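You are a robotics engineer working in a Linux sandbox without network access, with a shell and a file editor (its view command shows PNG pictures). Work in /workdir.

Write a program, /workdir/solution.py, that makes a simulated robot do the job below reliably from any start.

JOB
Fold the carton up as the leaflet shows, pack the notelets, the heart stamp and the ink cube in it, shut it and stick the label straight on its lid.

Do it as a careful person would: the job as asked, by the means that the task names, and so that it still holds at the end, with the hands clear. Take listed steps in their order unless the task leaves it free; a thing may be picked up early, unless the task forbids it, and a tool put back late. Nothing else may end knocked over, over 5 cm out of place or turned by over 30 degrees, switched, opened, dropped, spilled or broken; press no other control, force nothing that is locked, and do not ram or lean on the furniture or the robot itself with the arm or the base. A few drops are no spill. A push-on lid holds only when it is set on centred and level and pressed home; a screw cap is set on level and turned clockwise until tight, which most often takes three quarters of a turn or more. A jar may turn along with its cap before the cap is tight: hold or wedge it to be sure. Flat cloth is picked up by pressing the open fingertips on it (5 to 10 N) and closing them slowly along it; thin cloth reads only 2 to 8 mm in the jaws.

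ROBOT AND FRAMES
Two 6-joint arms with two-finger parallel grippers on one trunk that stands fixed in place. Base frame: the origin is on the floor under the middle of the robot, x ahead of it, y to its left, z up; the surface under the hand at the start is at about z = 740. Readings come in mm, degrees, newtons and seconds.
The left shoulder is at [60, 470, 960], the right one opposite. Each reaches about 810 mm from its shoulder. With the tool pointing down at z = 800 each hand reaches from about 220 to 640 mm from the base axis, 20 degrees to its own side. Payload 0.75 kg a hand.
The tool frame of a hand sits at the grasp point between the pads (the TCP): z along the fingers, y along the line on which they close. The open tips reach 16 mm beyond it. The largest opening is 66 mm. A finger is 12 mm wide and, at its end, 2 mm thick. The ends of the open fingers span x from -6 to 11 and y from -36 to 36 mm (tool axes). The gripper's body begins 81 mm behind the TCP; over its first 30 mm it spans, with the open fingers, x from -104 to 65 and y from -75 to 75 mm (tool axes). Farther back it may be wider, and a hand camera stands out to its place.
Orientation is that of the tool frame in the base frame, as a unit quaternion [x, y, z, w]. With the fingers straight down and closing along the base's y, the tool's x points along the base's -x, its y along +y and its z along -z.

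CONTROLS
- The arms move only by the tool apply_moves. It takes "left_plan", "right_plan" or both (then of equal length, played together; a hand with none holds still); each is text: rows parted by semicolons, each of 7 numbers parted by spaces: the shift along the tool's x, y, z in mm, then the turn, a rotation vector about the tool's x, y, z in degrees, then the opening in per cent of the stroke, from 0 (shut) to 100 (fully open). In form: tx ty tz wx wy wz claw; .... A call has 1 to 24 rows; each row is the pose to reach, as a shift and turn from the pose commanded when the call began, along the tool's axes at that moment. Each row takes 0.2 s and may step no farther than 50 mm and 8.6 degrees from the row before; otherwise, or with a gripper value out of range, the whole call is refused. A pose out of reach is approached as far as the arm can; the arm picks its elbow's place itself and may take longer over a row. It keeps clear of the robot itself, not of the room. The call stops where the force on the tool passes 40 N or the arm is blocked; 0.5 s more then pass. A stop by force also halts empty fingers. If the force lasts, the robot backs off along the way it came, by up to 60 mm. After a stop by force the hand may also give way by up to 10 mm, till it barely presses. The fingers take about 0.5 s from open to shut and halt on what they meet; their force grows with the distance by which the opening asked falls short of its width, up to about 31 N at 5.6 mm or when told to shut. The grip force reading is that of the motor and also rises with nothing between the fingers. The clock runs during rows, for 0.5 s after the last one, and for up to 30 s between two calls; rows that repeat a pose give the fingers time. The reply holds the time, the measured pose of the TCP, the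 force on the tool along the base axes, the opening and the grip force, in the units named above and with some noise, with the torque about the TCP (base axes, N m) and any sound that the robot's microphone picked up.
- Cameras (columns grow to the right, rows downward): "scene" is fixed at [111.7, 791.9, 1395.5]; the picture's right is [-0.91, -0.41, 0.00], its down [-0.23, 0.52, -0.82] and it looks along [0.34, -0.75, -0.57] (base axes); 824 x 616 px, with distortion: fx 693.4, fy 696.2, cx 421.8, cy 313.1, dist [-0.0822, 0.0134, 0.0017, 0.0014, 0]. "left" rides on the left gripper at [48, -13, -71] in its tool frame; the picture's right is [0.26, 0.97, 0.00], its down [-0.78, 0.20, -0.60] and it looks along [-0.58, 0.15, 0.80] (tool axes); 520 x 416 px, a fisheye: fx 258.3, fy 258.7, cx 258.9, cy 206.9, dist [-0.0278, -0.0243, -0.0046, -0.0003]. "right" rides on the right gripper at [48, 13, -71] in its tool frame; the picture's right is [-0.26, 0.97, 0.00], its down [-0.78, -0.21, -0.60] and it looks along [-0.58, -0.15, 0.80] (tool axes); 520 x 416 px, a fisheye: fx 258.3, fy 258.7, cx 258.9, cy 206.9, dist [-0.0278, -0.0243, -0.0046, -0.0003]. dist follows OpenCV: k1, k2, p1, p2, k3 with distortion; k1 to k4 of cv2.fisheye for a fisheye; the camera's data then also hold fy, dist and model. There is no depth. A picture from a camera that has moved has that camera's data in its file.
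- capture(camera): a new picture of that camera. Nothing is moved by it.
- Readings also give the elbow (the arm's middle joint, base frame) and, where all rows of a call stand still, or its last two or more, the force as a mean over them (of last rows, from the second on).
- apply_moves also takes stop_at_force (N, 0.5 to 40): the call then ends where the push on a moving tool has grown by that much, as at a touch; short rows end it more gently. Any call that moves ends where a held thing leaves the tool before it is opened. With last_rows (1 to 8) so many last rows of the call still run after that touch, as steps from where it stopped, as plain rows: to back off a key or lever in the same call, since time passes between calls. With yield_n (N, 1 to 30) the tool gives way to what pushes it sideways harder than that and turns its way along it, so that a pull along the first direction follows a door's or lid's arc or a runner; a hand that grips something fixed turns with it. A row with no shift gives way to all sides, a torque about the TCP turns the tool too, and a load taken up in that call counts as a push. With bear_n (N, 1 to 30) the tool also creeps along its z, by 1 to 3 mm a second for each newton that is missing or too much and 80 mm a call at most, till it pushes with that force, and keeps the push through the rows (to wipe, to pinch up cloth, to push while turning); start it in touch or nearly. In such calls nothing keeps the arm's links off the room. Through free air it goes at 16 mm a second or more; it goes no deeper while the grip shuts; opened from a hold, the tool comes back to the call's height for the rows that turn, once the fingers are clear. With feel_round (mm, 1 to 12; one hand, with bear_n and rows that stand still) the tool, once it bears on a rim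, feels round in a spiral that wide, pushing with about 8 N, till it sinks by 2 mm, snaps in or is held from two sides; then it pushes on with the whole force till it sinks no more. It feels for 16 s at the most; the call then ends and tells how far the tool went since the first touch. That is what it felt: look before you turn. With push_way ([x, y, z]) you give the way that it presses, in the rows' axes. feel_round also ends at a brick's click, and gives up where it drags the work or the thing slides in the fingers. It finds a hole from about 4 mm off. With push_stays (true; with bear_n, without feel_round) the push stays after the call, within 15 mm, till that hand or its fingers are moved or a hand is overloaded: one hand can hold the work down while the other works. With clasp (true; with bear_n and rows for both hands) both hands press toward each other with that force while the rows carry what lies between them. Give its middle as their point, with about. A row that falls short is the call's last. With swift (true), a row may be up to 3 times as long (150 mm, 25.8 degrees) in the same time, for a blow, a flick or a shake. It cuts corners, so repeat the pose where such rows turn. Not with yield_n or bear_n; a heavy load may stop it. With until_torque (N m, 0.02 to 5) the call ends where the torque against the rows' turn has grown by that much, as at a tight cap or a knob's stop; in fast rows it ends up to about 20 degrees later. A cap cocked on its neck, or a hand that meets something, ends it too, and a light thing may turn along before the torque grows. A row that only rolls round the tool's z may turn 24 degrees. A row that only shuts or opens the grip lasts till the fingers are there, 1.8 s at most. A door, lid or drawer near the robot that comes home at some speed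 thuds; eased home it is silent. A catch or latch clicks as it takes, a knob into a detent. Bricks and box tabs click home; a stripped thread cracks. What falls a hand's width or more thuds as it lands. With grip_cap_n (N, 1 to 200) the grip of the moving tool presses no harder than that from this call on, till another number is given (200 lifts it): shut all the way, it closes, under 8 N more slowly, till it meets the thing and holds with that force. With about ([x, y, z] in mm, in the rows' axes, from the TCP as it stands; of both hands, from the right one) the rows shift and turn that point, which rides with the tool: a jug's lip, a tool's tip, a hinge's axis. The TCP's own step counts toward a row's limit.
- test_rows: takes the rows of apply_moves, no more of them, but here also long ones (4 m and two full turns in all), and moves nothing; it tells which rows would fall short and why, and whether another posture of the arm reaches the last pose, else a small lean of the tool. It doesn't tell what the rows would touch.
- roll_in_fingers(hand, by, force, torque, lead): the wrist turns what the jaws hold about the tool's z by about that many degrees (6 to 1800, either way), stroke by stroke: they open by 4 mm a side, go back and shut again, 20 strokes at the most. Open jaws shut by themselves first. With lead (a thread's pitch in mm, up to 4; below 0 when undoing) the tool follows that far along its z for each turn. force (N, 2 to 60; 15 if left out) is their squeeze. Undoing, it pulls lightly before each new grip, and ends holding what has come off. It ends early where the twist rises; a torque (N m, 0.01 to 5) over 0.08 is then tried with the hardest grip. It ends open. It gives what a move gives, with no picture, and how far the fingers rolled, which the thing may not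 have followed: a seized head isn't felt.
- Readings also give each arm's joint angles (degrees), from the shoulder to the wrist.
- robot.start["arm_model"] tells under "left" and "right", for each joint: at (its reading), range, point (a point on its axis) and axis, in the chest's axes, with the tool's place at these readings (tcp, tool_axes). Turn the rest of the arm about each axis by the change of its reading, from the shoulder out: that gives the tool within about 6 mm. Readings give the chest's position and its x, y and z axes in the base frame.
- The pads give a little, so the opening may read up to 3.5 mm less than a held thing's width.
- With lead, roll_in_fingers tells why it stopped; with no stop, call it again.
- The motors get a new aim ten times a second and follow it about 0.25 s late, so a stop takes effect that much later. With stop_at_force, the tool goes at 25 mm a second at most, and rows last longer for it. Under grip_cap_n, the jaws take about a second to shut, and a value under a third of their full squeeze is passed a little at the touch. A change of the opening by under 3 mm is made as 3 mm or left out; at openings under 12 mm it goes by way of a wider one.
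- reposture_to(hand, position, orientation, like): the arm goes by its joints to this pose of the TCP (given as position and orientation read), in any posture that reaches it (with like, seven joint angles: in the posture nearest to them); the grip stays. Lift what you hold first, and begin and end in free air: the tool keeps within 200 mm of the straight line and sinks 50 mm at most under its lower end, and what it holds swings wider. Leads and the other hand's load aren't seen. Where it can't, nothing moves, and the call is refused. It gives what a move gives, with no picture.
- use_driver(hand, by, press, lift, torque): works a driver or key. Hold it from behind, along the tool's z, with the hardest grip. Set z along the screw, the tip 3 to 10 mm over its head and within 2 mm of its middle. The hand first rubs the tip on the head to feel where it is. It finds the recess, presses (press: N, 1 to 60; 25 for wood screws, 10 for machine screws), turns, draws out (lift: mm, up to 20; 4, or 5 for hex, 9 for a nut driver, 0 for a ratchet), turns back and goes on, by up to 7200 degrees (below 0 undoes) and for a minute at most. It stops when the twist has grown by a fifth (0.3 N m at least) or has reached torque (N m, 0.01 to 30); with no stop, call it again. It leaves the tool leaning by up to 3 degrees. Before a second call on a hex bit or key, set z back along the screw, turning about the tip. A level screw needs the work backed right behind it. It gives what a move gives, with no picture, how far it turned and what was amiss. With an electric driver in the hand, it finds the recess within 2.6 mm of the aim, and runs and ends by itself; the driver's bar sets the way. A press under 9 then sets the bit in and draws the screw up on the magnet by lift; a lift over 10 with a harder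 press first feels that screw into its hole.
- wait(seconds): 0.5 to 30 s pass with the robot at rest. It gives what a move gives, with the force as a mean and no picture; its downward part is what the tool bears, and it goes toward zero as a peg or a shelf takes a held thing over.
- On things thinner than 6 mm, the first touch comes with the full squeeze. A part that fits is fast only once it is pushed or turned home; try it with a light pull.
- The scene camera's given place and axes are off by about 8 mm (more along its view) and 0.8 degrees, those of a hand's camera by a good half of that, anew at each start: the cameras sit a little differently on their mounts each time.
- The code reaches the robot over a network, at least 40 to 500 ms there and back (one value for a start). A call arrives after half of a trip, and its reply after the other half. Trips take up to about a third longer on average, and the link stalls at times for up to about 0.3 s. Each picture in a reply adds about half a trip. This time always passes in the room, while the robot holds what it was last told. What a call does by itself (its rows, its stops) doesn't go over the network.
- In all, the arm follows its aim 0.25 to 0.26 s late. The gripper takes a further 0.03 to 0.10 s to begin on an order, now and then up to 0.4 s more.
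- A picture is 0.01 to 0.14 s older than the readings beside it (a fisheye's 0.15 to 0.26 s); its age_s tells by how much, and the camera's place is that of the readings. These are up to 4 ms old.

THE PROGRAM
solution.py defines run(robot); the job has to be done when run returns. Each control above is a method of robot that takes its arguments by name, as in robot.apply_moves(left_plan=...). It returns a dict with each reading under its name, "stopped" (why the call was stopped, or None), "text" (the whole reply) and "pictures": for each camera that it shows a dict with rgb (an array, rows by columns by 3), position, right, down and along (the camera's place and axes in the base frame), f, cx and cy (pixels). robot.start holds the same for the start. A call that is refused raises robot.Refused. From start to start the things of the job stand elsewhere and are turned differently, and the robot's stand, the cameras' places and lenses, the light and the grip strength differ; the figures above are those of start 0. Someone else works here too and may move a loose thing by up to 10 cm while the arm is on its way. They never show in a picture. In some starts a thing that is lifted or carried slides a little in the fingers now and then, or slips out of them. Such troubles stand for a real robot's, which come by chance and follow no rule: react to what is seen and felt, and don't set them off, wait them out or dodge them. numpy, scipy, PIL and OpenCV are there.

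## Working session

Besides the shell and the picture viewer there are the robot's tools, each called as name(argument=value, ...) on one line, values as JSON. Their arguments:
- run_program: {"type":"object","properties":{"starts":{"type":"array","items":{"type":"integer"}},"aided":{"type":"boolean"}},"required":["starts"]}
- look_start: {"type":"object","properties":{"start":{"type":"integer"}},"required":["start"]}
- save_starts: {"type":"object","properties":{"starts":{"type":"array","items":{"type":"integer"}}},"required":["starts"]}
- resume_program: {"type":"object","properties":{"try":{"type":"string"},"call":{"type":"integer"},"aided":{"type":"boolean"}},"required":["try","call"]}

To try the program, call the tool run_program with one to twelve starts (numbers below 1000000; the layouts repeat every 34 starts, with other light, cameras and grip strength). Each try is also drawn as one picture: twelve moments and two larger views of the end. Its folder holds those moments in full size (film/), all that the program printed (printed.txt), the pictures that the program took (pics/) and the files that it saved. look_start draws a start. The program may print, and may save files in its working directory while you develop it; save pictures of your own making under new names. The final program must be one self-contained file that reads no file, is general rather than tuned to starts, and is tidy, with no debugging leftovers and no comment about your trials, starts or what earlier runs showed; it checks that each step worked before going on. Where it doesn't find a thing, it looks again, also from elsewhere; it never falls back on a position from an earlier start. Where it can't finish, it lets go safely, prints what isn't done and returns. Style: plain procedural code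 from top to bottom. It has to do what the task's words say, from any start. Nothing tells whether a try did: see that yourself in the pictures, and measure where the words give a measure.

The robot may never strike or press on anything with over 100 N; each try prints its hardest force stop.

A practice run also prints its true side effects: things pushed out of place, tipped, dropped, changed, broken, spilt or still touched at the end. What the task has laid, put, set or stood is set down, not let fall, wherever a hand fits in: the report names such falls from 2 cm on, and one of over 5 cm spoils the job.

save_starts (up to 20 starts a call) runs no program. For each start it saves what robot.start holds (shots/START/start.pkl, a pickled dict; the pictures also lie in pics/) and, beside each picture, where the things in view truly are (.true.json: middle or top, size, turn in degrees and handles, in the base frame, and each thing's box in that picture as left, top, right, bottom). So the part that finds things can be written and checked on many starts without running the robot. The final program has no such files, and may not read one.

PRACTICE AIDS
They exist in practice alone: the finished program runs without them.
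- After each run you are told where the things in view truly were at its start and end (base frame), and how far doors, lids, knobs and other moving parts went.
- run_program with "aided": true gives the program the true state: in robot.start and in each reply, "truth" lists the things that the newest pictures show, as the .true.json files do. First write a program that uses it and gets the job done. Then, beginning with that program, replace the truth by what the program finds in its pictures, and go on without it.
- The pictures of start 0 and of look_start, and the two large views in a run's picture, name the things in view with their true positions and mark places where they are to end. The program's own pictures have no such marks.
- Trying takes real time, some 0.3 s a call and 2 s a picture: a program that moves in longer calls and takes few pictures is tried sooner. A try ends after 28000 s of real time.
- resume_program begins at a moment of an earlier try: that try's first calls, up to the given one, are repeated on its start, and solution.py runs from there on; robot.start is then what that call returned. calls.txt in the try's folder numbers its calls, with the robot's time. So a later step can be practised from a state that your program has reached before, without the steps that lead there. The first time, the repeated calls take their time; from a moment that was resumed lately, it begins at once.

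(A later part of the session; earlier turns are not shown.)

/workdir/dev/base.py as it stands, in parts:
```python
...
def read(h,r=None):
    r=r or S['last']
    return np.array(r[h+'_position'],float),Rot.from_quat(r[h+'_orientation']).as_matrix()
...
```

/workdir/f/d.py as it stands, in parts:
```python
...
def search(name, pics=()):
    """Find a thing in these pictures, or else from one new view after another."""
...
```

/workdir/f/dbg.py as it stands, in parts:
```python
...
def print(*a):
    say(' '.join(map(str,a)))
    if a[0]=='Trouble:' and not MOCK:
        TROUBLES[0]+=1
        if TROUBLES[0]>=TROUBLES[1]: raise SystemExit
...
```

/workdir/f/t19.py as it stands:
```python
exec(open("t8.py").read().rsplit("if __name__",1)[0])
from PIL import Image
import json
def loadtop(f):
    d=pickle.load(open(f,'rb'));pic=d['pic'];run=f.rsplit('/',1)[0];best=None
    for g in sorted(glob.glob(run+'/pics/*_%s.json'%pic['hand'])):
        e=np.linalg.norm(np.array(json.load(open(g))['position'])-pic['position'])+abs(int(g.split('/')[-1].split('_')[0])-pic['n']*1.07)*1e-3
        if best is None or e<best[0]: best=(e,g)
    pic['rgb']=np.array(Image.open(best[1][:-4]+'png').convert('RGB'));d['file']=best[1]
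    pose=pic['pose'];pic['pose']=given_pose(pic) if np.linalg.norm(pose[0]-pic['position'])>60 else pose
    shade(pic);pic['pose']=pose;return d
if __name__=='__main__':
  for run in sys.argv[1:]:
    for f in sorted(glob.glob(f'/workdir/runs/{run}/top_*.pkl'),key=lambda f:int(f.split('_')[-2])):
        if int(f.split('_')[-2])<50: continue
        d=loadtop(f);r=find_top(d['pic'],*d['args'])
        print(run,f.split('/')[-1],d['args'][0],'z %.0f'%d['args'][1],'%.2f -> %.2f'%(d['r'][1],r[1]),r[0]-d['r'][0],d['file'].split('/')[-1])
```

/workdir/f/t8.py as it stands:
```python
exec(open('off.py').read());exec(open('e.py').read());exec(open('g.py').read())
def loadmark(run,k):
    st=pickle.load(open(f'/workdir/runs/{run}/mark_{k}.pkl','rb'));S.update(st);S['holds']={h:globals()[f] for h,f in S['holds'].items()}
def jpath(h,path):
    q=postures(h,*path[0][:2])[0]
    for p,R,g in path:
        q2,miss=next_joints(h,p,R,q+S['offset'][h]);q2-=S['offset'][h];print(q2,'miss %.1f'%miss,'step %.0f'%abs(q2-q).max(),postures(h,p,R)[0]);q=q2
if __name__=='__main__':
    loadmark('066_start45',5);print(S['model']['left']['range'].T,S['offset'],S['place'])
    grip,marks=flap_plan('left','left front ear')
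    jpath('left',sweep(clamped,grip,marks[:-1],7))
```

```bash
cd /workdir/runs; cat > /workdir/f/t23.py <<'EOF'
import re,glob,sys
for r in sorted(sum([glob.glob('/workdir/runs/%s*'%a) for a in sys.argv[1:]],[])):
    out=[]
    for l in open(r+'/log.txt'):
        if 'left the tool' in l and out and out[-1]!='END': out.append('LEFT'+re.search(r'row (\d+)',l)[1])
        if l.startswith('Trouble') and out and out[-1]!='END': out.append('T!\n     ')
        if l.startswith('#20'): out.append('END')
        if "'shut_lid', 'fold_under'" in l or ("['shut_lid']" in l and out and 'END' not in out):
            hs=re.findall(r'([lr])\[([^]]*)\] e\[([^]]*)\] w(\S+) g(\S+) f\[([^]]*)\]',l)
            hs=[x for x in hs if abs(float(x[1].split()[0]))<40]
            if not hs: continue
            h,p,e,w,g,f=hs[0];e=[float(v) for v in e.split()];tu=re.search(r'tu=(\d+)',l)
            if 'fold_under' in l or float(w)<40: out.append('%s%.0f/%.0f w%.0f g%s f%.0f%s|'%('' if 'fold_under' in l else 'D ',e[1],e[2],float(w),g,float(f.split()[2]),' T'+tu[1] if tu else ''))
    print(r[-3:],' '.join(out).replace('END',''))
EOF
python3 /workdir/f/t23.py 077 078 | cut -c1-230
```

```text
105 -2/-2 w31 g1 f0 T110| -4/-1 w24 g0 f0 T125| -4/-1 w24 g1 f-1 T125| D -3/-2 w25 g2 f4 T120| 
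106 -5/-6 w32 g1 f0 T117| -6/-6 w26 g1 f0 T130| -6/-5 w26 g1 f-0 T129| D -0/-4 w25 g2 f4 T132| 
107 -3/-6 w32 g1 f0 T110| -4/-5 w25 g1 f1 T125| -4/-4 w25 g1 f-1 T125| D -3/-4 w25 g2 f3 T118| 
109 -4/-4 w32 g1 f1 T110| -6/-4 w23 g1 f0 T130| -6/-3 w23 g1 f0 T130| D -2/-4 w24 g2 f3 T126| 
110 -4/-4 w32 g1 f1 T115| -6/-3 w24 g1 f1 T131| -6/-3 w24 g1 f-1 T131| D -1/-4 w25 g2 f4 T129| 
111 -2/-2 w32 g1 f-0 T112| -3/0 w23 g1 f0 T129| -3/0 w23 g1 f-1 T128| D -2/-2 w24 g2 f4 T124| 
116 21/0 w41 g28 f2 T118| 15/2 w39 g30 f2 T123| 15/2 w39 g30 f1 T123| 14/2 w39 g29 f1 T122| 14/2 w39 g30 f-1 T122| D 26/42 w35 g1 f-2 T134| LEFT3 LEFT3 D 2/1 w35 g2 f5 T119| T!
      -2/-2 w31 g1 f-0 T115| -2/-2 w25 g0 f0 T131| -2/-2 w25 g1 f-4 T131| D -2/-1 w24 g1 f3 T130| 
117 -5/-6 w32 g1 f0 T125| -5/-6 w27 g0 f0 T136| -4/-6 w26 g1 f-3 T137| D -1/-5 w26 g2 f4 T134| 
120 -3/-5 w32 g1 f0 T114| -5/-4 w26 g1 f1 T128| -4/-3 w26 g1 f-1 T127| D -3/-3 w26 g2 f4 T136| 
121 -2/-3 w32 g0 f1 T120| -4/-3 w25 g1 f0 T132| -3/-3 w25 g1 f0 T132| D -2/-2 w26 g2 f4 T130| 
122 -2/-1 w33 g1 f1 T110| -4/0 w24 g1 f0 T126| -4/0 w24 g0 f-1 T126| D -1/-1 w25 g2 f4 T118| 
124 -3/-5 w32 g1 f1 T112| -4/-4 w26 g1 f0 T129| -4/-4 w26 g1 f-0 T129| D -1/-4 w24 g3 f4 T129| 
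136 -2/-4 w32 g1 f-0| -2/-4 w24 g1 f0| -2/-4 w24 g1 f-3| D -4/-3 w24 g2 f4| 
137 -4/-4 w32 g1 f0| -4/-4 w25 g1 f-0| -3/-4 w25 g1 f-2| D -1/-3 w26 g2 f4| 
138 
142 -4/-5 w32 g1 f-0| -5/-4 w25 g1 f0| -5/-4 w25 g1 f1| D 0/-4 w26 g2 f3| 
146 -2/-2 w31 g0 f0| -2/-1 w24 g0 f0| -2/-1 w24 g0 f-1| D -3/-1 w25 g2 f4| 
147 -2/-2 w32 g1 f1| -3/-2 w25 g0 f1| -3/-2 w25 g0 f0| D -3/-3 w25 g2 f4| 
148 -2/-4 w31 g1 f-0| -2/-5 w27 g0 f0| -2/-5 w25 g2 f-2| D -1/-4 w25 g2 f4| 
149 -5/-6 w32 g1 f0| -6/-5 w26 g1 f1| -6/-5 w26 g1 f1| D -2/-5 w26 g1 f4| 
152 -1/-4 w32 g1 f1| -2/-3 w26 g1 f0| -2/-3 w26 g1 f-1| D 1/2 w26 g3 f8| T!
      -1/-4 w32 g1 f-1| -2/-4 w26 g0 f0| -2/-4 w26 g0 f-2| D 0/-3 w24 g2 f3| 
153 -4/-5 w32 g1 f0| -4/-5 w25 g1 f-1| -4/-4 w25 g1 f-1| D -1/-4 w26 g2 f4| 
157 -4/2 w32 g2 f4| -4/9 w22 g3 f11| -5/7 w17 g2 f5| -5/7 w17 g2 f3| D 2/15 w16 g0 f0| LEFT10 LEFT10 D -2/-6 w16 g1 f3| T!
      -2/-7 w31 g1 f-0| -3/-5 w24 g0 f2| -3/-5 w24 g0 f2| D -2/-5 w24 g0 f3| T!
      T!
      -4/-10 w32 g0 f-3| -3/-10 w23 g0 f-3| -3/-9 w23 g0 f-4| D -1/-5 w23 g1 f3| T!
      -4/-11 w32 g0 f-3| -4/-11 w24 g0 f-4| -4/-10 w24 g1 f-4| D -2/-6 w24 g0 f4| T!
     
159 -3/-4 w32 g1 f0| -3/-4 w26 g1 f0| -3/-4 w26 g1 f-2| D -1/-3 w26 g1 f4| 
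```

```bash
cd /workdir/runs; grep -n "Trouble\|^#" 078_start152/loud.txt | cut -c1-60 | grep -B1 -A1 Trouble; /workdir/f/lg 078_start152 712 775 | grep -v "visit, travel\|back_off\|drag\|touch\|width" | sed 's/shut_lid, //' | cut -c1-130; grep -n -B7 -m2 "Trouble" 078_start152/log.txt | sed "s/[][']//g; s/  */ /g" | cut -c1-170
```

```text
18:#11 roll_side left call 376 t 661
21:Trouble: it found no way there; nothing moved
24:Trouble: stopped in row 3 (right hand): the force on the 
26:#12 roll_side right call 441 t 765
--
41:#19 shut_lid call 682 t 1182
43:Trouble: the lid does not come up between the fingers
45:Trouble: the lid does not stay shut
47:#20 stick_label call 811 t 1409
 718 l q0.86 355 63 -78 eNone li -12/nan
 721 l q0.86 355 63 -78 eNone li -12/nan
 732 r q0.80 366 55 -80 eNone li -12/nan
 736 l q0.84 366 56 -80 eNone li -11/nan
 742 l q0.83 365 59 -81 eNone li -11/nan
 743 travel r 71.8 -12.3 36.4 e 0.1 -0.1 -0.1 w5.7 g20 f 0. -0. 4. 
 744 go l-14.5 43.4 111.5 e 0.5 -2.1 1. w66.0 g0 f 1. -2. 4. r 71.8 -12.4 36.4 e 0.1 -0.2 -0.1 w5.7 g20 f 0. -0. 3. 
 745 shut_lid l-17.4 19.2 129.1 e-2.4 4.6 -0.8 w45.3 g0 f-8. 7. 2. r 71.5 -12.8 36.3 e-0.2 -0.6 -0.2 w5.7 g20 f 1. -0. 4. 
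 746 fold_under l-15.8 14.9 114.3 e-0.8 -0.9 -3.8 w31.8 g1 f10. -9. 1. r 71.5 -12.8 36.3 e-0.2 -0.6 -0.2 w5.7 g21 f0. 0. 4. 
 747 fold_under l-15.2 16.8 112. e-0.2 -1.8 -3.2 w25.8 g1 f 8. -10. 0. r 71.5 -12.8 36.3 e-0.2 -0.6 -0.2 w5.7 g20 f1. 0. 4. 
 748 fold_under l-15.2 16.7 112.1 e-0.2 -1.9 -3.1 w26.1 g1 f 9. -9. -1. r 71.5 -12.8 36.3 e-0.2 -0.6 -0.2 w5.7 g20 f-0. 0. 4. 
 749 release, press l-15.4 16.8 112.2 e-0.4 -1.7 -2.9 w26.1 g1 f 9. -9. -2. r 71.4 -12.9 36.6 e-0.1 -0.1 0.3 w5.7 g20 f 0. 1. -2. 
 750 release l-15.6 16.8 112.4 e-0.6 -1.8 -2.7 w26.1 g1 f 8. -8. -2. r104.7 -38.7 76.3 e-2.4 -1.5 1.8 w35.7 g0 f 3. 9. -4. 
 752 shut_lid l-12.9 -20.9 64.9 e2.1 1.2 1.6 w25.5 g3 f 1. -1. 8. 
 753 shut_lid l-17.3 -41.9 65.7 e-2.3 0.9 -4. w58.2 g0 f 6. -7. -5. 
 754 shut_lid l-18.2 -43.5 54.1 e-3.2 2.1 2.7 w58.5 g2 f-2. 4. 17. 
 755 wait l-17.4 -43.1 54.2 e-2.4 2.4 2.8 w58.8 g1 f 0. 3. 16. 
 756 press l-16.7 -43. 54.8 e0.7 0.1 0.5 w58.2 g1 f 2. -3. 1. 
 757 shut_lid l-15.8 -43.4 112.9 e 0.9 -0.4 -1.9 w58.2 g0 f-1. -0. -4. 
 760 l q0.76 309 48 -77 eNone li -2/nan
Trouble: the lid does not stay shut
 769 l q0.81 307 49 -78 eNone li 0/nan
 772 l q0.84 307 49 -78 eNone li 1/nan
392- 380 roll_side, go l-158.3 2.9 45.2 e-0. 2.9 2. w38.1 g0 f-5. 4. 3. r 17.2 -10.6 0.6 e 3.1 -4.9 -3.7 w0.0 g21 f 0. 2. 19. 
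393- 381 roll_side l-67. 1.8 25.8 e2.3 1.8 3.2 w18.9 g0 f-5. 5. 2. r 17.3 -10.5 0.6 e 3.2 -4.9 -3.7 w0.0 g21 f 0. 1. 20. 
394- 382 roll_side, latch, go l-69.1 1.8 23.9 e0.4 1.8 2.9 w13.5 g24 f-6. 10. 5. r 17.4 -10.5 0.6 e 3.3 -4.8 -3.8 w0.0 g20 f 1. 2. 20. 
395- 383 roll_side, latch l-69.4 1.7 24. e1.3 1.7 1. w13.5 g8 f 6. -7. -8. r 17.4 -10.5 0.6 e 3.3 -4.9 -3.7 w0.0 g20 f-1. 1. 20. 
396- 384 roll_side, latch l-71.5 2.1 27. e-0.8 2.1 2. w12.3 g0 f-1. 1. -0. r 17.9 -10.2 0.8 e 3.8 -4.6 -3.6 w0.0 g20 f-3. -4. 3. 
397- NOTE 384 stopped stopped in row 4 (left hand): the held thing left the tool; the commanded pose is now the measured one
398- NOTE 384 stopped in row 4 (left hand) the held thing left the tool; the commanded pose is now the measured one
399:Trouble: it found no way there; nothing moved
--
401- 386 back_off l-78. -0.4 11.9 e -6. -1.6 -11.8 w32.4 g0 f-5. 8. 2. r 17.8 -10.2 1.1 e 3.7 -4.6 -3.3 w0.0 g21 f-2. -3. 1. 
402- 387 back_off, go l-76.2 -3.8 61.2 e -4.5 -0.1 -12.2 w32.4 g0 f 1. -1. -6. r 17.6 -10.2 1.2 e 3.5 -4.6 -3.2 w0.0 g20 f-3. -2. 0. 
403- 388 back_off, release, press l-76.1 -3.8 61.6 e -4.4 -0.1 -11.8 w32.4 g0 f 1. -1. -4. r 4.9 -2.7 23.1 e-12.7 7.5 21.9 w0.0 g20 f 1. 2. -3. 
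404- 389 back_off, release l-69.4 -3. 73.7 e2.2 0.7 0.3 w32.4 g0 f-1. 1. 4. r 2. 2. 85. e-2.9 4.6 1.9 w0.0 g21 f 7. 9. -17. 
405- 390 release, visit, travel l-70.2 -3.5 73.9 e1.5 0.2 0.5 w32.4 g0 f-3. 4. -2. r18.4 3.4 78.7 e-171.6 3.4 -71.4 w31.8 g0 f-3. -5. 1. 
406- NOTE 390 stopped stopped in row 3 (right hand): the force on the tool passed its limit at 40 N (the readings are from after the stop); the commanded pose is now the 
407- NOTE 390 stopped in row 3 (right hand) the force on the tool passed its limit at 40 N (the readings are from after the stop); the commanded pose is now the measured 
408:Trouble: stopped in row 3 (right hand): the force on the tool passed its limit at 40 N (the readings are from after the stop); the commanded pose is now the measured 
```

```bash
cd /workdir/runs; sed -n '/^#16/,$p' 078_start138/log.txt | grep -v "^ *[0-9]* \[" | cut -c1-130 | head -60; grep "cal " 078_start138/loud.txt
```

```text
#16 pack notelets call 575 t 1048
   top notelets [ 476.1 -405.1  764.    94.6] 0.93 [581] true 
   top notelets [ 506.2 -401.4  764.    97.2] 0.87 [584] true 
Trouble: the notelets has been moved
   top notelets [ 506.1 -401.6  764.    96.8] 0.92 [596] true 
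   top notelets [ 506.5 -401.4  764.    96.9] 0.90 [599] true 
   top notelets [373.6  13.2 816.   81.5] 0.77 [612] true 
   slid (15, 90, 0) [-3.2  0.6 -0. ] 0.77
   top packed notelets [394.1  13.5 759.5  80.1] 0.77 [617] true 
#17 pack_cube call 617 t 1109
   top heart stamp [ 385.6 -396.8  768.    83.8] 0.86 [621] true 
   top heart stamp [ 385.6 -396.7  768.    83.7] 0.85 [624] true 
   top heart stamp [383.  -37.6 820.9 168.4] 0.77 [637] true 
   slid (15, 90, 90) [ 0.1 -0.  -0. ] 0.77
   top packed heart stamp [398.4 -39.4 763.5 169.4] 0.78 [642] true 
Trouble: the heart stamp does not lie in its place in the carton
   top heart stamp [398.5 -45.8 768.  167.9] 0.80 [654] true 
   top heart stamp [396.6 -38.7 768.  169.3] 0.84 [657] true 
   drag [ 384.  -10. -101.] -> [ 404.  -24. -101.] l:wall cost 0
   drag [ 404.  -22. -102.] -> [ 380.  -72. -102.] l:wall cost 6
   top heart stamp [430.2  89.7 768.  280. ] 0.71 [691] true 
   no heart stamp 0.71 [691]
Trouble: the heart stamp is not where it was
   top heart stamp [ 396.  -103.6  768.   167.6] 0.82 [704] true 
   top heart stamp [394.3 -98.9 768.  168.7] 0.83 [707] true 
   drag [ 382.  -70. -102.] -> [ 392. -104. -102.] l:side cost 0
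   drag [ 393. -105. -101.] -> [ 392. -136. -101.] r:side cost 5
   top heart stamp [ 407.1 -162.6  768.   168.3] 0.87 [739] true 
Trouble: the heart stamp has been moved
   top heart stamp [ 404.7 -164.5  768.   168.5] 0.83 [748] true 
   drag [ 393. -134. -102.] -> [ 404. -136. -102.] r:side cost 0
   drag [ 407. -135. -102.] -> [ 404. -200. -110.] r:wall cost 6
   top heart stamp [ 415.  -226.6  768.   160.6] 0.87 [780] true 
Trouble: the heart stamp has been moved
   top heart stamp [ 413.3 -227.8  768.   160.5] 0.84 [790] true 
   drag [ 404. -197. -110.] -> [ 416. -200.  -70.] r:wall cost 0
   top heart stamp [ 444.7 -220.5  768.   199.7] 0.82 [809] true 
Trouble: the heart stamp has been moved
Not done: packing the first cube; packing the second cube; shutting the lid; sticking the label on; pressing the label down
end call 813 t 1462
   cal [8] misfit 0.4 [334.4  22.8 -75.9] e None
   cal [14] misfit 0.4 [334.9  22.6 -75.9] e None
```

```bash
cd /workdir/runs; for n in notelets "heart stamp" "ink cube" label "packed notelets" "packed heart stamp" "packed ink cube" "peeled label"; do echo "$n: $(grep -h "  top $n" 078*/log.txt | grep -v " 8[0-9][0-9]\.[0-9]* .*\] 0.*XX" | awk -v lab="$n" '{s=$0; gsub(/[][]/," ",s); split(s,a," "); k=split(lab,b," "); z=a[k+4]; if (z<800 || lab=="label") print a[k+6]}' | sort -n | head -14 | tr '\n' ' ')"; done; sed -n '/^#20/,/^#21/p' 078_start159/log.txt | sed "s/[][']//g; s/  */ /g" | grep -v "look, look" | cut -c1-130 | head -42; cd ../f; python3 - <<'EOF'
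exec(open("t19.py").read().rsplit("if __name__",1)[0])
for f in ['138/top_642_pac','138/top_621_hea']+[g[22:-4] for g in sorted(glob.glob('/workdir/runs/078_start159/top_7*.pkl'))]:
    try: print(f,loadtop('/workdir/runs/078_start'+f.lstrip('t')+'.pkl')['file'])
    except Exception as e: print(f,e)
EOF
```

```text
notelets: 0.87 0.90 0.90 0.90 0.90 0.90 0.91 0.91 0.92 0.92 0.92 0.92 0.92 0.93 
heart stamp: 0.71 0.80 0.82 0.82 0.83 0.83 0.84 0.84 0.85 0.85 0.85 0.86 0.87 0.87 
ink cube: 0.81 0.81 0.83 0.83 0.83 0.83 0.83 0.83 0.83 0.84 0.84 0.84 0.84 0.85 
label: 0.41 0.60 0.81 0.81 0.86 0.86 0.86 0.87 0.88 0.88 0.88 0.88 0.88 0.88 
packed notelets: 0.77 0.86 0.89 0.90 0.90 0.91 0.93 0.94 0.94 0.94 0.94 0.95 
packed heart stamp: 0.78 0.87 0.88 0.89 0.90 0.90 0.91 0.93 0.93 0.94 0.94 0.95 
packed ink cube: 0.76 0.79 0.81 0.82 0.83 0.83 0.84 0.84 0.85 0.85 0.86 
peeled label: 0.33 0.46 0.46 0.46 0.46 0.46 0.80 0.83 0.83 0.83 0.83 0.83 0.84 0.85 
#20 stick_label call 701 t 1288
 702 peel_label, view_thing, travel 
 top label 288.5 392.4 815.5 283.1 0.92 704 true 
 705 stick_label, peel_label, travel l-350.9 35.7 121.9 e 3.3 -1.1 4.4 w29.6 g0 f 5. -4. 0. 
 top label 290.1 392.7 815.5 283.3 0.92 707 true 
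 708 stick_label, peel_label, go l-350.7 38.6 77.7 e 3. -1.9 2.4 w29.6 g0 f 0. -2. 4. 
 709 stick_label, peel_label, settle l-354.1 39.2 74.8 e-0.4 -1.4 -0.5 w29.6 g0 f-0. -0. 2. 
 710 stick_label, peel_label, settle l-353.3 43.8 76.6 e0.4 3.2 1.3 w29.6 g0 f-2. 5. 2. 
 711 stick_label, peel_label, settle l-351.6 42. 79.6 e2.2 1.5 4.4 w29.6 g0 f 4. -4. -3. 
 712 stick_label, peel_label, go l-349.1 58.6 88.9 e1.9 2.3 3.6 w29.6 g0 f 0. -0. -6. 
 713 stick_label, peel_label l-351.1 49.2 87.4 e1.5 2. 4.2 w0.0 g21 f 5. -4. -4. 
 714 stick_label, peel_label, go 
 715 stick_label, stand_aside, travel 
 716 label_in_hand, label_in_hand, travel 
 717 label_in_hand, visit, travel r 88.6 -53.2 134.5 e-2.6 0.3 4.3 w65.8 g0 f-7. -7. 0. 
 top peeled label 17.5 67.3 0. 117.3 0.33 719 true 
 in hand (62, 0, 180) None 0.33
 top label 384.3 42.9 815.5 303.8 0.41 721 true 
 no label 0.41 721
 top label 305.2 394.9 815.5 282.8 0.60 723 true 
 no label 0.60 723
 724 carry, visit, travel 
 725 stick_label, carry, travel l 19. 11.6 139.9 e-1.2 3.9 -1.9 w0.0 g21 f-5. 12. 0. 
 727 r q0.88 364 45 -67 eNone 
 728 stick_label, stand_aside, travel 
 729 stick_label, go l 19.2 12.9 112.8 e-0.8 5.1 -1.9 w0.0 g22 f 1. -2. 3. 
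 730 stick_label, settle l 18.3 9.5 112.3 e-1.7 1.8 -2.4 w0.0 g21 f 6. -12. -2. 
 731 stick_label, settle l 20.8 8.1 113.7 e 0.8 0.3 -1. w0.0 g21 f 0. 0. -6. 
 732 stick_label, go l 20.4 8.6 105. e 0.4 0.9 -0.7 w0.0 g21 f-1. 4. 1. 
 733 stick_label l 19.5 -19. 58. e-0.5 0.5 0.8 w0.0 g21 f 1. -2. 3. 
 734 stick_label l17.6 -7.8 59. e-2.4 1.4 -3.7 w23.8 g0 f 3. -8. -4. 
 735 stick_label, go l19.1 -2.7 56.2 e-0.9 4. 1. w23.8 g0 f-9. 11. 0. 
 736 stick_label l 19.1 -10.5 53.3 e-0.9 6.1 -0.3 w44.1 g0 f 11. -12. 5. 
 737 stick_label, go l 18.5 -16.5 57.9 e-1.5 0.1 -3.7 w44.1 g0 f 1. -2. -6. 
 738 stick_label, go l 19.3 -16.7 89.9 e-0.7 -0.1 -3.7 w44.1 g0 f 1. -1. -6. 
#21 smooth_label call 738 t 1363
138/top_642_pac /workdir/runs/078_start138/pics/698_right.json
138/top_621_hea /workdir/runs/078_start138/pics/677_right.json
t159/top_704_lab /workdir/runs/078_start159/pics/762_left.json
t159/top_707_lab /workdir/runs/078_start159/pics/765_left.json
t159/top_719_pee /workdir/runs/078_start159/pics/778_right.json
t159/top_721_lab /workdir/runs/078_start159/pics/780_left.json
t159/top_723_lab /workdir/runs/078_start159/pics/782_right.json
t159/top_765_pee /workdir/runs/078_start159/pics/825_left.json
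```

```bash
cd /workdir/f; wc -l a.py b.py c.py d.py e.py g.py; cat a.py
```

```text
  292 a.py
  226 b.py
  281 c.py
  166 d.py
  360 e.py
  759 g.py
 2084 total
import re
from functools import lru_cache
from itertools import product

import numpy as np
import cv2
from scipy.optimize import least_squares, minimize
from scipy.spatial import cKDTree
from scipy.spatial.distance import cdist
from scipy.spatial.transform import Rotation as Rot

HANDS = ('left', 'right')
SIDE = {'left': -1, 'right': 1}          # the sign of u on each hand's side of the carton
OTHER = {'left': 'right', 'right': 'left'}
JOINTS = [0, 1, 3, 4, 5, 6]
UPPER_ARM, FOREARM, HAND, ELBOW = 305.9, 300.0, 200.0, 11.2   # three lengths, and the elbow's reading when it is straight
TABLE = 740.0
CARD = 1.5
DOWN = np.diag([-1.0, 1.0, -1.0])
TIP = np.array([2.7, 0.0, 16.5])         # middle of the shut fingertips, tool axes
STICK = np.array([0.12, 0.72, 0.46, 0.16, 0.20, 0.19])   # degrees that a joint trails its command
SAG = np.array([0.0, 1.05, 0.48, -0.07, 0.0, 0.0])       # degrees that it hangs below its command
STIFF = np.array([43.0, 265.0, 227.0, 78.0, 37.0, 10.4])  # N m per radian
S = {}


class Failed(Exception):
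    pass


# ---------------------------------------------------------------- geometry

def unit(v):
    v = np.asarray(v, float)
    return v / np.linalg.norm(v)


def rot(axis, deg):
    if isinstance(axis, str):
        axis = np.eye(3)['xyz'.index(axis)]
    return cv2.Rodrigues(unit(axis) * np.radians(deg))[0]


def from_vec(deg):
    return cv2.Rodrigues(np.radians(np.asarray(deg, float)))[0]


def to_vec(R):
    return Rot.from_matrix(R).as_rotvec(degrees=True)


def axes(z, y):
    """Tool axes with the fingers along z that close as nearly along y as they can."""
    z = unit(z)
    x = unit(np.cross(y, z))
    return np.column_stack([x, np.cross(z, x), z])


# ---------------------------------------------------------------- the arms

def forward(h, q, jacobian=False):
    m = S['model'][h]
    R, t, points, ways = np.eye(3), np.zeros(3), [], []
    for point, axis, turn in zip(m['point'], m['axis'], np.radians(q - m['at'])):
        points.append(R @ point + t)
        ways.append(R @ axis)
        r = cv2.Rodrigues(axis * turn)[0]
        t = t + R @ (point - r @ point)
        R = R @ r
    p = R @ m['tcp'] + t
    if jacobian:
        return p, R @ m['axes'], np.vstack([np.cross(ways, p - np.array(points)).T, 100 * np.array(ways).T]), points
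    return p, R @ m['axes']


def inverse(h, p, R, q):
    """Joint angles near q for a pose, and by how much they miss it."""
    q = np.array(q, float)
    for _ in range(40):
        p0, R0, J, _ = forward(h, q, True)
        miss = np.r_[p - p0, 100 * np.radians(to_vec(R @ R0.T))]
        if np.linalg.norm(miss) < 0.01:
            break
        step = np.linalg.solve(J.T @ J + np.eye(6), J.T @ miss)
        q += np.degrees(step) * 0.4 / max(0.4, abs(step).max())
    return q, np.linalg.norm(miss)


def next_joints(h, p, R, q):
    """Like inverse, for the next row of a path: near a straight wrist the forearm rolls little and the hand leans a bit instead."""
    start, q = q, np.array(q, float)
    for _ in range(25):
        p0, R0, J, _ = forward(h, q, True)
        J[:3] += np.cross(J[3:].T / 100, R0 @ TIP).T
        drag = 40 * max(0, 1 - abs(q[4] - S['offset'][h][4]) / 20)
        J = np.vstack([J, np.eye(6)[3] * drag])
        miss = np.r_[p - p0 + (R - R0) @ TIP, 100 * np.radians(to_vec(R @ R0.T)), drag * np.radians(start[3] - q[3])]
        step = np.linalg.solve(J.T @ J + np.eye(6), J.T @ miss)
        q += np.degrees(step) * 0.4 / max(0.4, abs(step).max())
        if abs(step).max() < 1e-5:
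            break
    return q, max(np.linalg.norm(miss[:3]), np.linalg.norm(miss[3:6]) / 14)


def margin(h, q):
    limits = S['model'][h]['range']
    return np.minimum(q - limits[:, 0], limits[:, 1] - q).min(-1)


def postures(h, p, R):
    """The joint angles of the usual posture for any array of poses, and the degrees (or millimetres of reach) to spare."""
    x, y, z = np.moveaxis(p - HAND * R[..., 2] - S['model'][h]['point'][1], -1, 0)
    heading, out = np.arctan2(y, x), np.hypot(x, y)
    span = np.hypot(out, z)
    upper = np.arctan2(z, out) + np.arccos(np.clip((span ** 2 + UPPER_ARM ** 2 - FOREARM ** 2) / (2 * UPPER_ARM * span), -1, 1))
    fore = np.arctan2(z - UPPER_ARM * np.sin(upper), out - UPPER_ARM * np.cos(upper))
    along = np.stack([np.cos(fore) * np.cos(heading), np.cos(fore) * np.sin(heading), np.sin(fore)], -1)
    across = np.stack([-np.sin(heading), np.cos(heading), 0 * heading], -1)
    W = np.stack([along, across, np.cross(across, along)], -2) @ R
    roll, bend, spin = np.arctan2(W[..., 1, 2], W[..., 2, 2]), np.arccos(np.clip(W[..., 0, 2], -1, 1)), np.arctan2(W[..., 0, 1], -W[..., 0, 0])
    q = np.degrees(np.stack([SIDE[h] * heading, -upper, upper - fore, SIDE[h] * roll, bend, SIDE[h] * spin], -1))
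    q += np.array([0, 90 - ELBOW, ELBOW, 0, 0, 0]) - S['offset'][h]
    return q, np.minimum(margin(h, q), UPPER_ARM + FOREARM - 3 - span)


def read_pose(h):
    r = S['reply']
    return np.array(r[h + '_position'], float), Rot.from_quat(r[h + '_orientation']).as_matrix()


def read_joints(h):
    return inverse(h, *read_pose(h), np.array(S['reply'][h + '_joint angles'])[JOINTS])[0]


def opening(h):
    return S['reply'][h + '_width']


def wait(seconds):
    S['reply'] = S['robot'].wait(seconds=seconds)


def now(h):
    """Where the tool truly is."""
    return forward(h, read_joints(h) + S['offset'][h])


def begin(robot):
    S.update(robot=robot, reply=robot.start, model={}, offset={}, mount={}, command={}, joints={}, lead={}, trim={}, grip={},
             adrift=set(HANDS), clicked=False, load={}, holds={}, packed=[], lean=dict.fromkeys(HANDS, 1.6), shunned=[],
             place=np.array([350.0, 0.0, -90.0]), angles=dict.fromkeys(NAMES[1:], 0.0), unsure={},
             things={'stand': box((-10, 0, 645), 0, (400, 2000, 400))})
    S['given mount'] = {}
    chest = np.array(robot.start['chest position'])
    for h in HANDS:
        m = robot.start['arm_model'][h]
        S['model'][h] = dict(at=np.array(m['at'])[JOINTS], range=np.array(m['range'])[JOINTS],
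                             point=np.array(m['point'])[JOINTS] + chest, axis=[unit(m['axis'][j]) for j in JOINTS],
                             tcp=m['tcp'] + chest, axes=Rot.from_matrix(np.transpose(m['tool_axes'])).as_matrix())
        p, R = read_pose(h)
        c, Rc = given_pose(robot.start['pictures'][h])
        S['mount'][h] = S['given mount'][h] = (R.T @ (c - p), R.T @ Rc)
        S['offset'][h] = np.zeros(6)
        S['command'][h] = (p, R)
        S['joints'][h] = read_joints(h)
        S['lead'][h] = np.zeros(6)
        S['trim'][h] = np.zeros(6)
        S['grip'][h] = 100.0


def aim(h):
    """The true pose that the hand was last sent to."""
    return forward(h, S['joints'][h] + S['offset'][h])


def restate(h):
    """Give a hand its commanded pose anew: after a stop the robot counts from where the hand is."""
    p, R = S['command'][h]
    S['reply'] = S['robot'].reposture_to(hand=h, position=list(p), orientation=list(Rot.from_matrix(R).as_quat()),
                                         like=S['reply'][h + '_joint angles'])
    S['adrift'].discard(h)
    if S['reply']['stopped']:
        S['adrift'].update(HANDS)


def send(rows, **options):
    """Play rows of commanded poses (p, R, grip), for one hand or both."""
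    while all(rows.values()):
        fine = {h: [S['command'][h] + (S['grip'][h],)] for h in rows}
        for row in zip(*rows.values()):
            count = max(len(between(fine[h][-1], pose, 49, 8.4, np.zeros(3))) for h, pose in zip(rows, row))
            for h, pose in zip(rows, row):
                fine[h] += between(fine[h][-1], pose, 49, 8.4, np.zeros(3), count)
        plans = {h + '_plan': '; '.join(' '.join('%.3f' % v for v in np.r_[R0.T @ (p - p0), to_vec(R0.T @ R), g]) for p, R, g in poses[:24])
                 for h, ((p0, R0, _), *poses) in fine.items()}
        S['reply'] = reply = S['robot'].apply_moves(**plans, **options)
        S['clicked'] |= 'click' in str(reply.get('heard'))
        stop = reply['stopped']
        done = int(re.search(r'row (\d+)', stop)[1]) if stop and 'row' in stop else 24
        for h, poses in fine.items():
            p, R, S['grip'][h] = poses[:done + 1][-1]
            S['command'][h], rows[h] = (p, R), poses[done + 1:]
        if stop and 'left the tool' in stop:
            # Card that springs from between the fingers is no reason to end.
            S['adrift'].update(HANDS)
            for h in HANDS * 3:
                if h in S['adrift']:
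                    restate(h)
        elif stop or any('out of reach' in key for key in reply):
            for h in HANDS:
                S['joints'][h], S['lead'][h] = read_joints(h), np.zeros(6)
                S['command'][h] = forward(h, S['joints'][h] - SAG)
            S['adrift'].update(HANDS)
            raise Failed(stop or 'a pose was out of reach')


def strain(h, q, force, point=TIP):
    """How far the joints' commands must lie ahead for a point of the tool to push with this force."""
    _, R, J, _ = forward(h, q + S['offset'][h], True)
    return np.degrees(J.T @ np.r_[force, np.cross(R @ point, force) / 100] / 1000 / STIFF)


def press(h, force, point=TIP, shares=(1,)):
    """Stay where the hand is and push with this force."""
    q = S['joints'][h] = read_joints(h)
    S['lead'][h] = np.zeros(6)
    send({h: [forward(h, q - SAG + strain(h, q, share * np.array(force, float), point)) + (S['grip'][h],) for share in shares]})


def follow(paths, rest=1, push={}, **options):
    """Take the hands through true poses (p, R, grip), one to a row, leading each joint by its friction."""
    rows, ends = {}, {}
    count = max(map(len, paths.values())) + rest
    for h, path in paths.items():
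        q, lead, rows[h] = S['joints'][h], S['lead'][h], []
        for p, R, g in path:
            new, miss = next_joints(h, p, R, q + S['offset'][h])
            new -= S['offset'][h]
            if miss > 1 or margin(h, new) < 1.2:
                raise Failed('the %s hand does not reach %s %s' % (h, np.round(p), np.round(new)))
            lead = np.clip(lead + 4 * (new - q), -STICK, STICK)
            q = new
            rows[h].append(forward(h, q + lead - SAG + S['trim'][h] + (strain(h, q, *push[h]) if h in push else 0)) + (g,))
        rows[h] += rows[h][-1:] * (count - len(path))
        ends[h] = q, lead
    for h in ends:
        S['joints'][h], S['lead'][h] = ends[h]
    send(rows, **options)


def between(a, b, step=25.0, turn=6.0, point=TIP, least=1):
    """Poses from a (left out) to b, with the given point of the tool on a straight line."""
    start, end = a[0] + a[1] @ point, b[0] + b[1] @ point
    w = to_vec(a[1].T @ b[1])
    n = int(max(least, np.ceil(np.linalg.norm(end - start) / step), np.ceil(np.linalg.norm(w) / turn)))
    path = []
    for t in np.arange(1, n + 1) / n:
        R = a[1] @ from_vec(w * t)
        path.append((start + t * (end - start) - R @ point, R, b[2]))
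    return path


def route(h, poses, step=25.0, turn=6.0):
    """Rows through the poses (p, R) or (p, R, grip), from where the hand was last sent."""
    path, last = [], aim(h) + (S['grip'][h],)
    for pose in poses:
        pose = (np.asarray(pose[0], float), pose[1], pose[2] if len(pose) > 2 else last[2])
        path += between(last, pose, step, turn)
        last = pose
    return path


def go(h, *poses, step=25.0, turn=6.0, **options):
    follow({h: route(h, poses, step, turn)}, **options)


def settle(h, within=0.8, tries=4):
    """In free air, nudge the joints until the fingertips are where they were sent."""
    for _ in range(tries):
        (p, R), (p0, R0) = aim(h), now(h)
        if np.linalg.norm(p + R @ TIP - p0 - R0 @ TIP) < within:
            break
        miss = S['joints'][h] - read_joints(h)
        lead = S['lead'][h].copy()
        for j in np.flatnonzero(abs(miss) > 0.04):
            if lead[j] * np.sign(miss[j]) < 0.9 * STICK[j]:
                lead[j] = np.sign(miss[j]) * STICK[j]
                S['trim'][h][j] *= 0.5
            else:
                S['trim'][h][j] += 0.8 * miss[j]
        S['lead'][h] = lead
        send({h: [forward(h, S['joints'][h] + lead - SAG + S['trim'][h]) + (S['grip'][h],)] * 2})
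```

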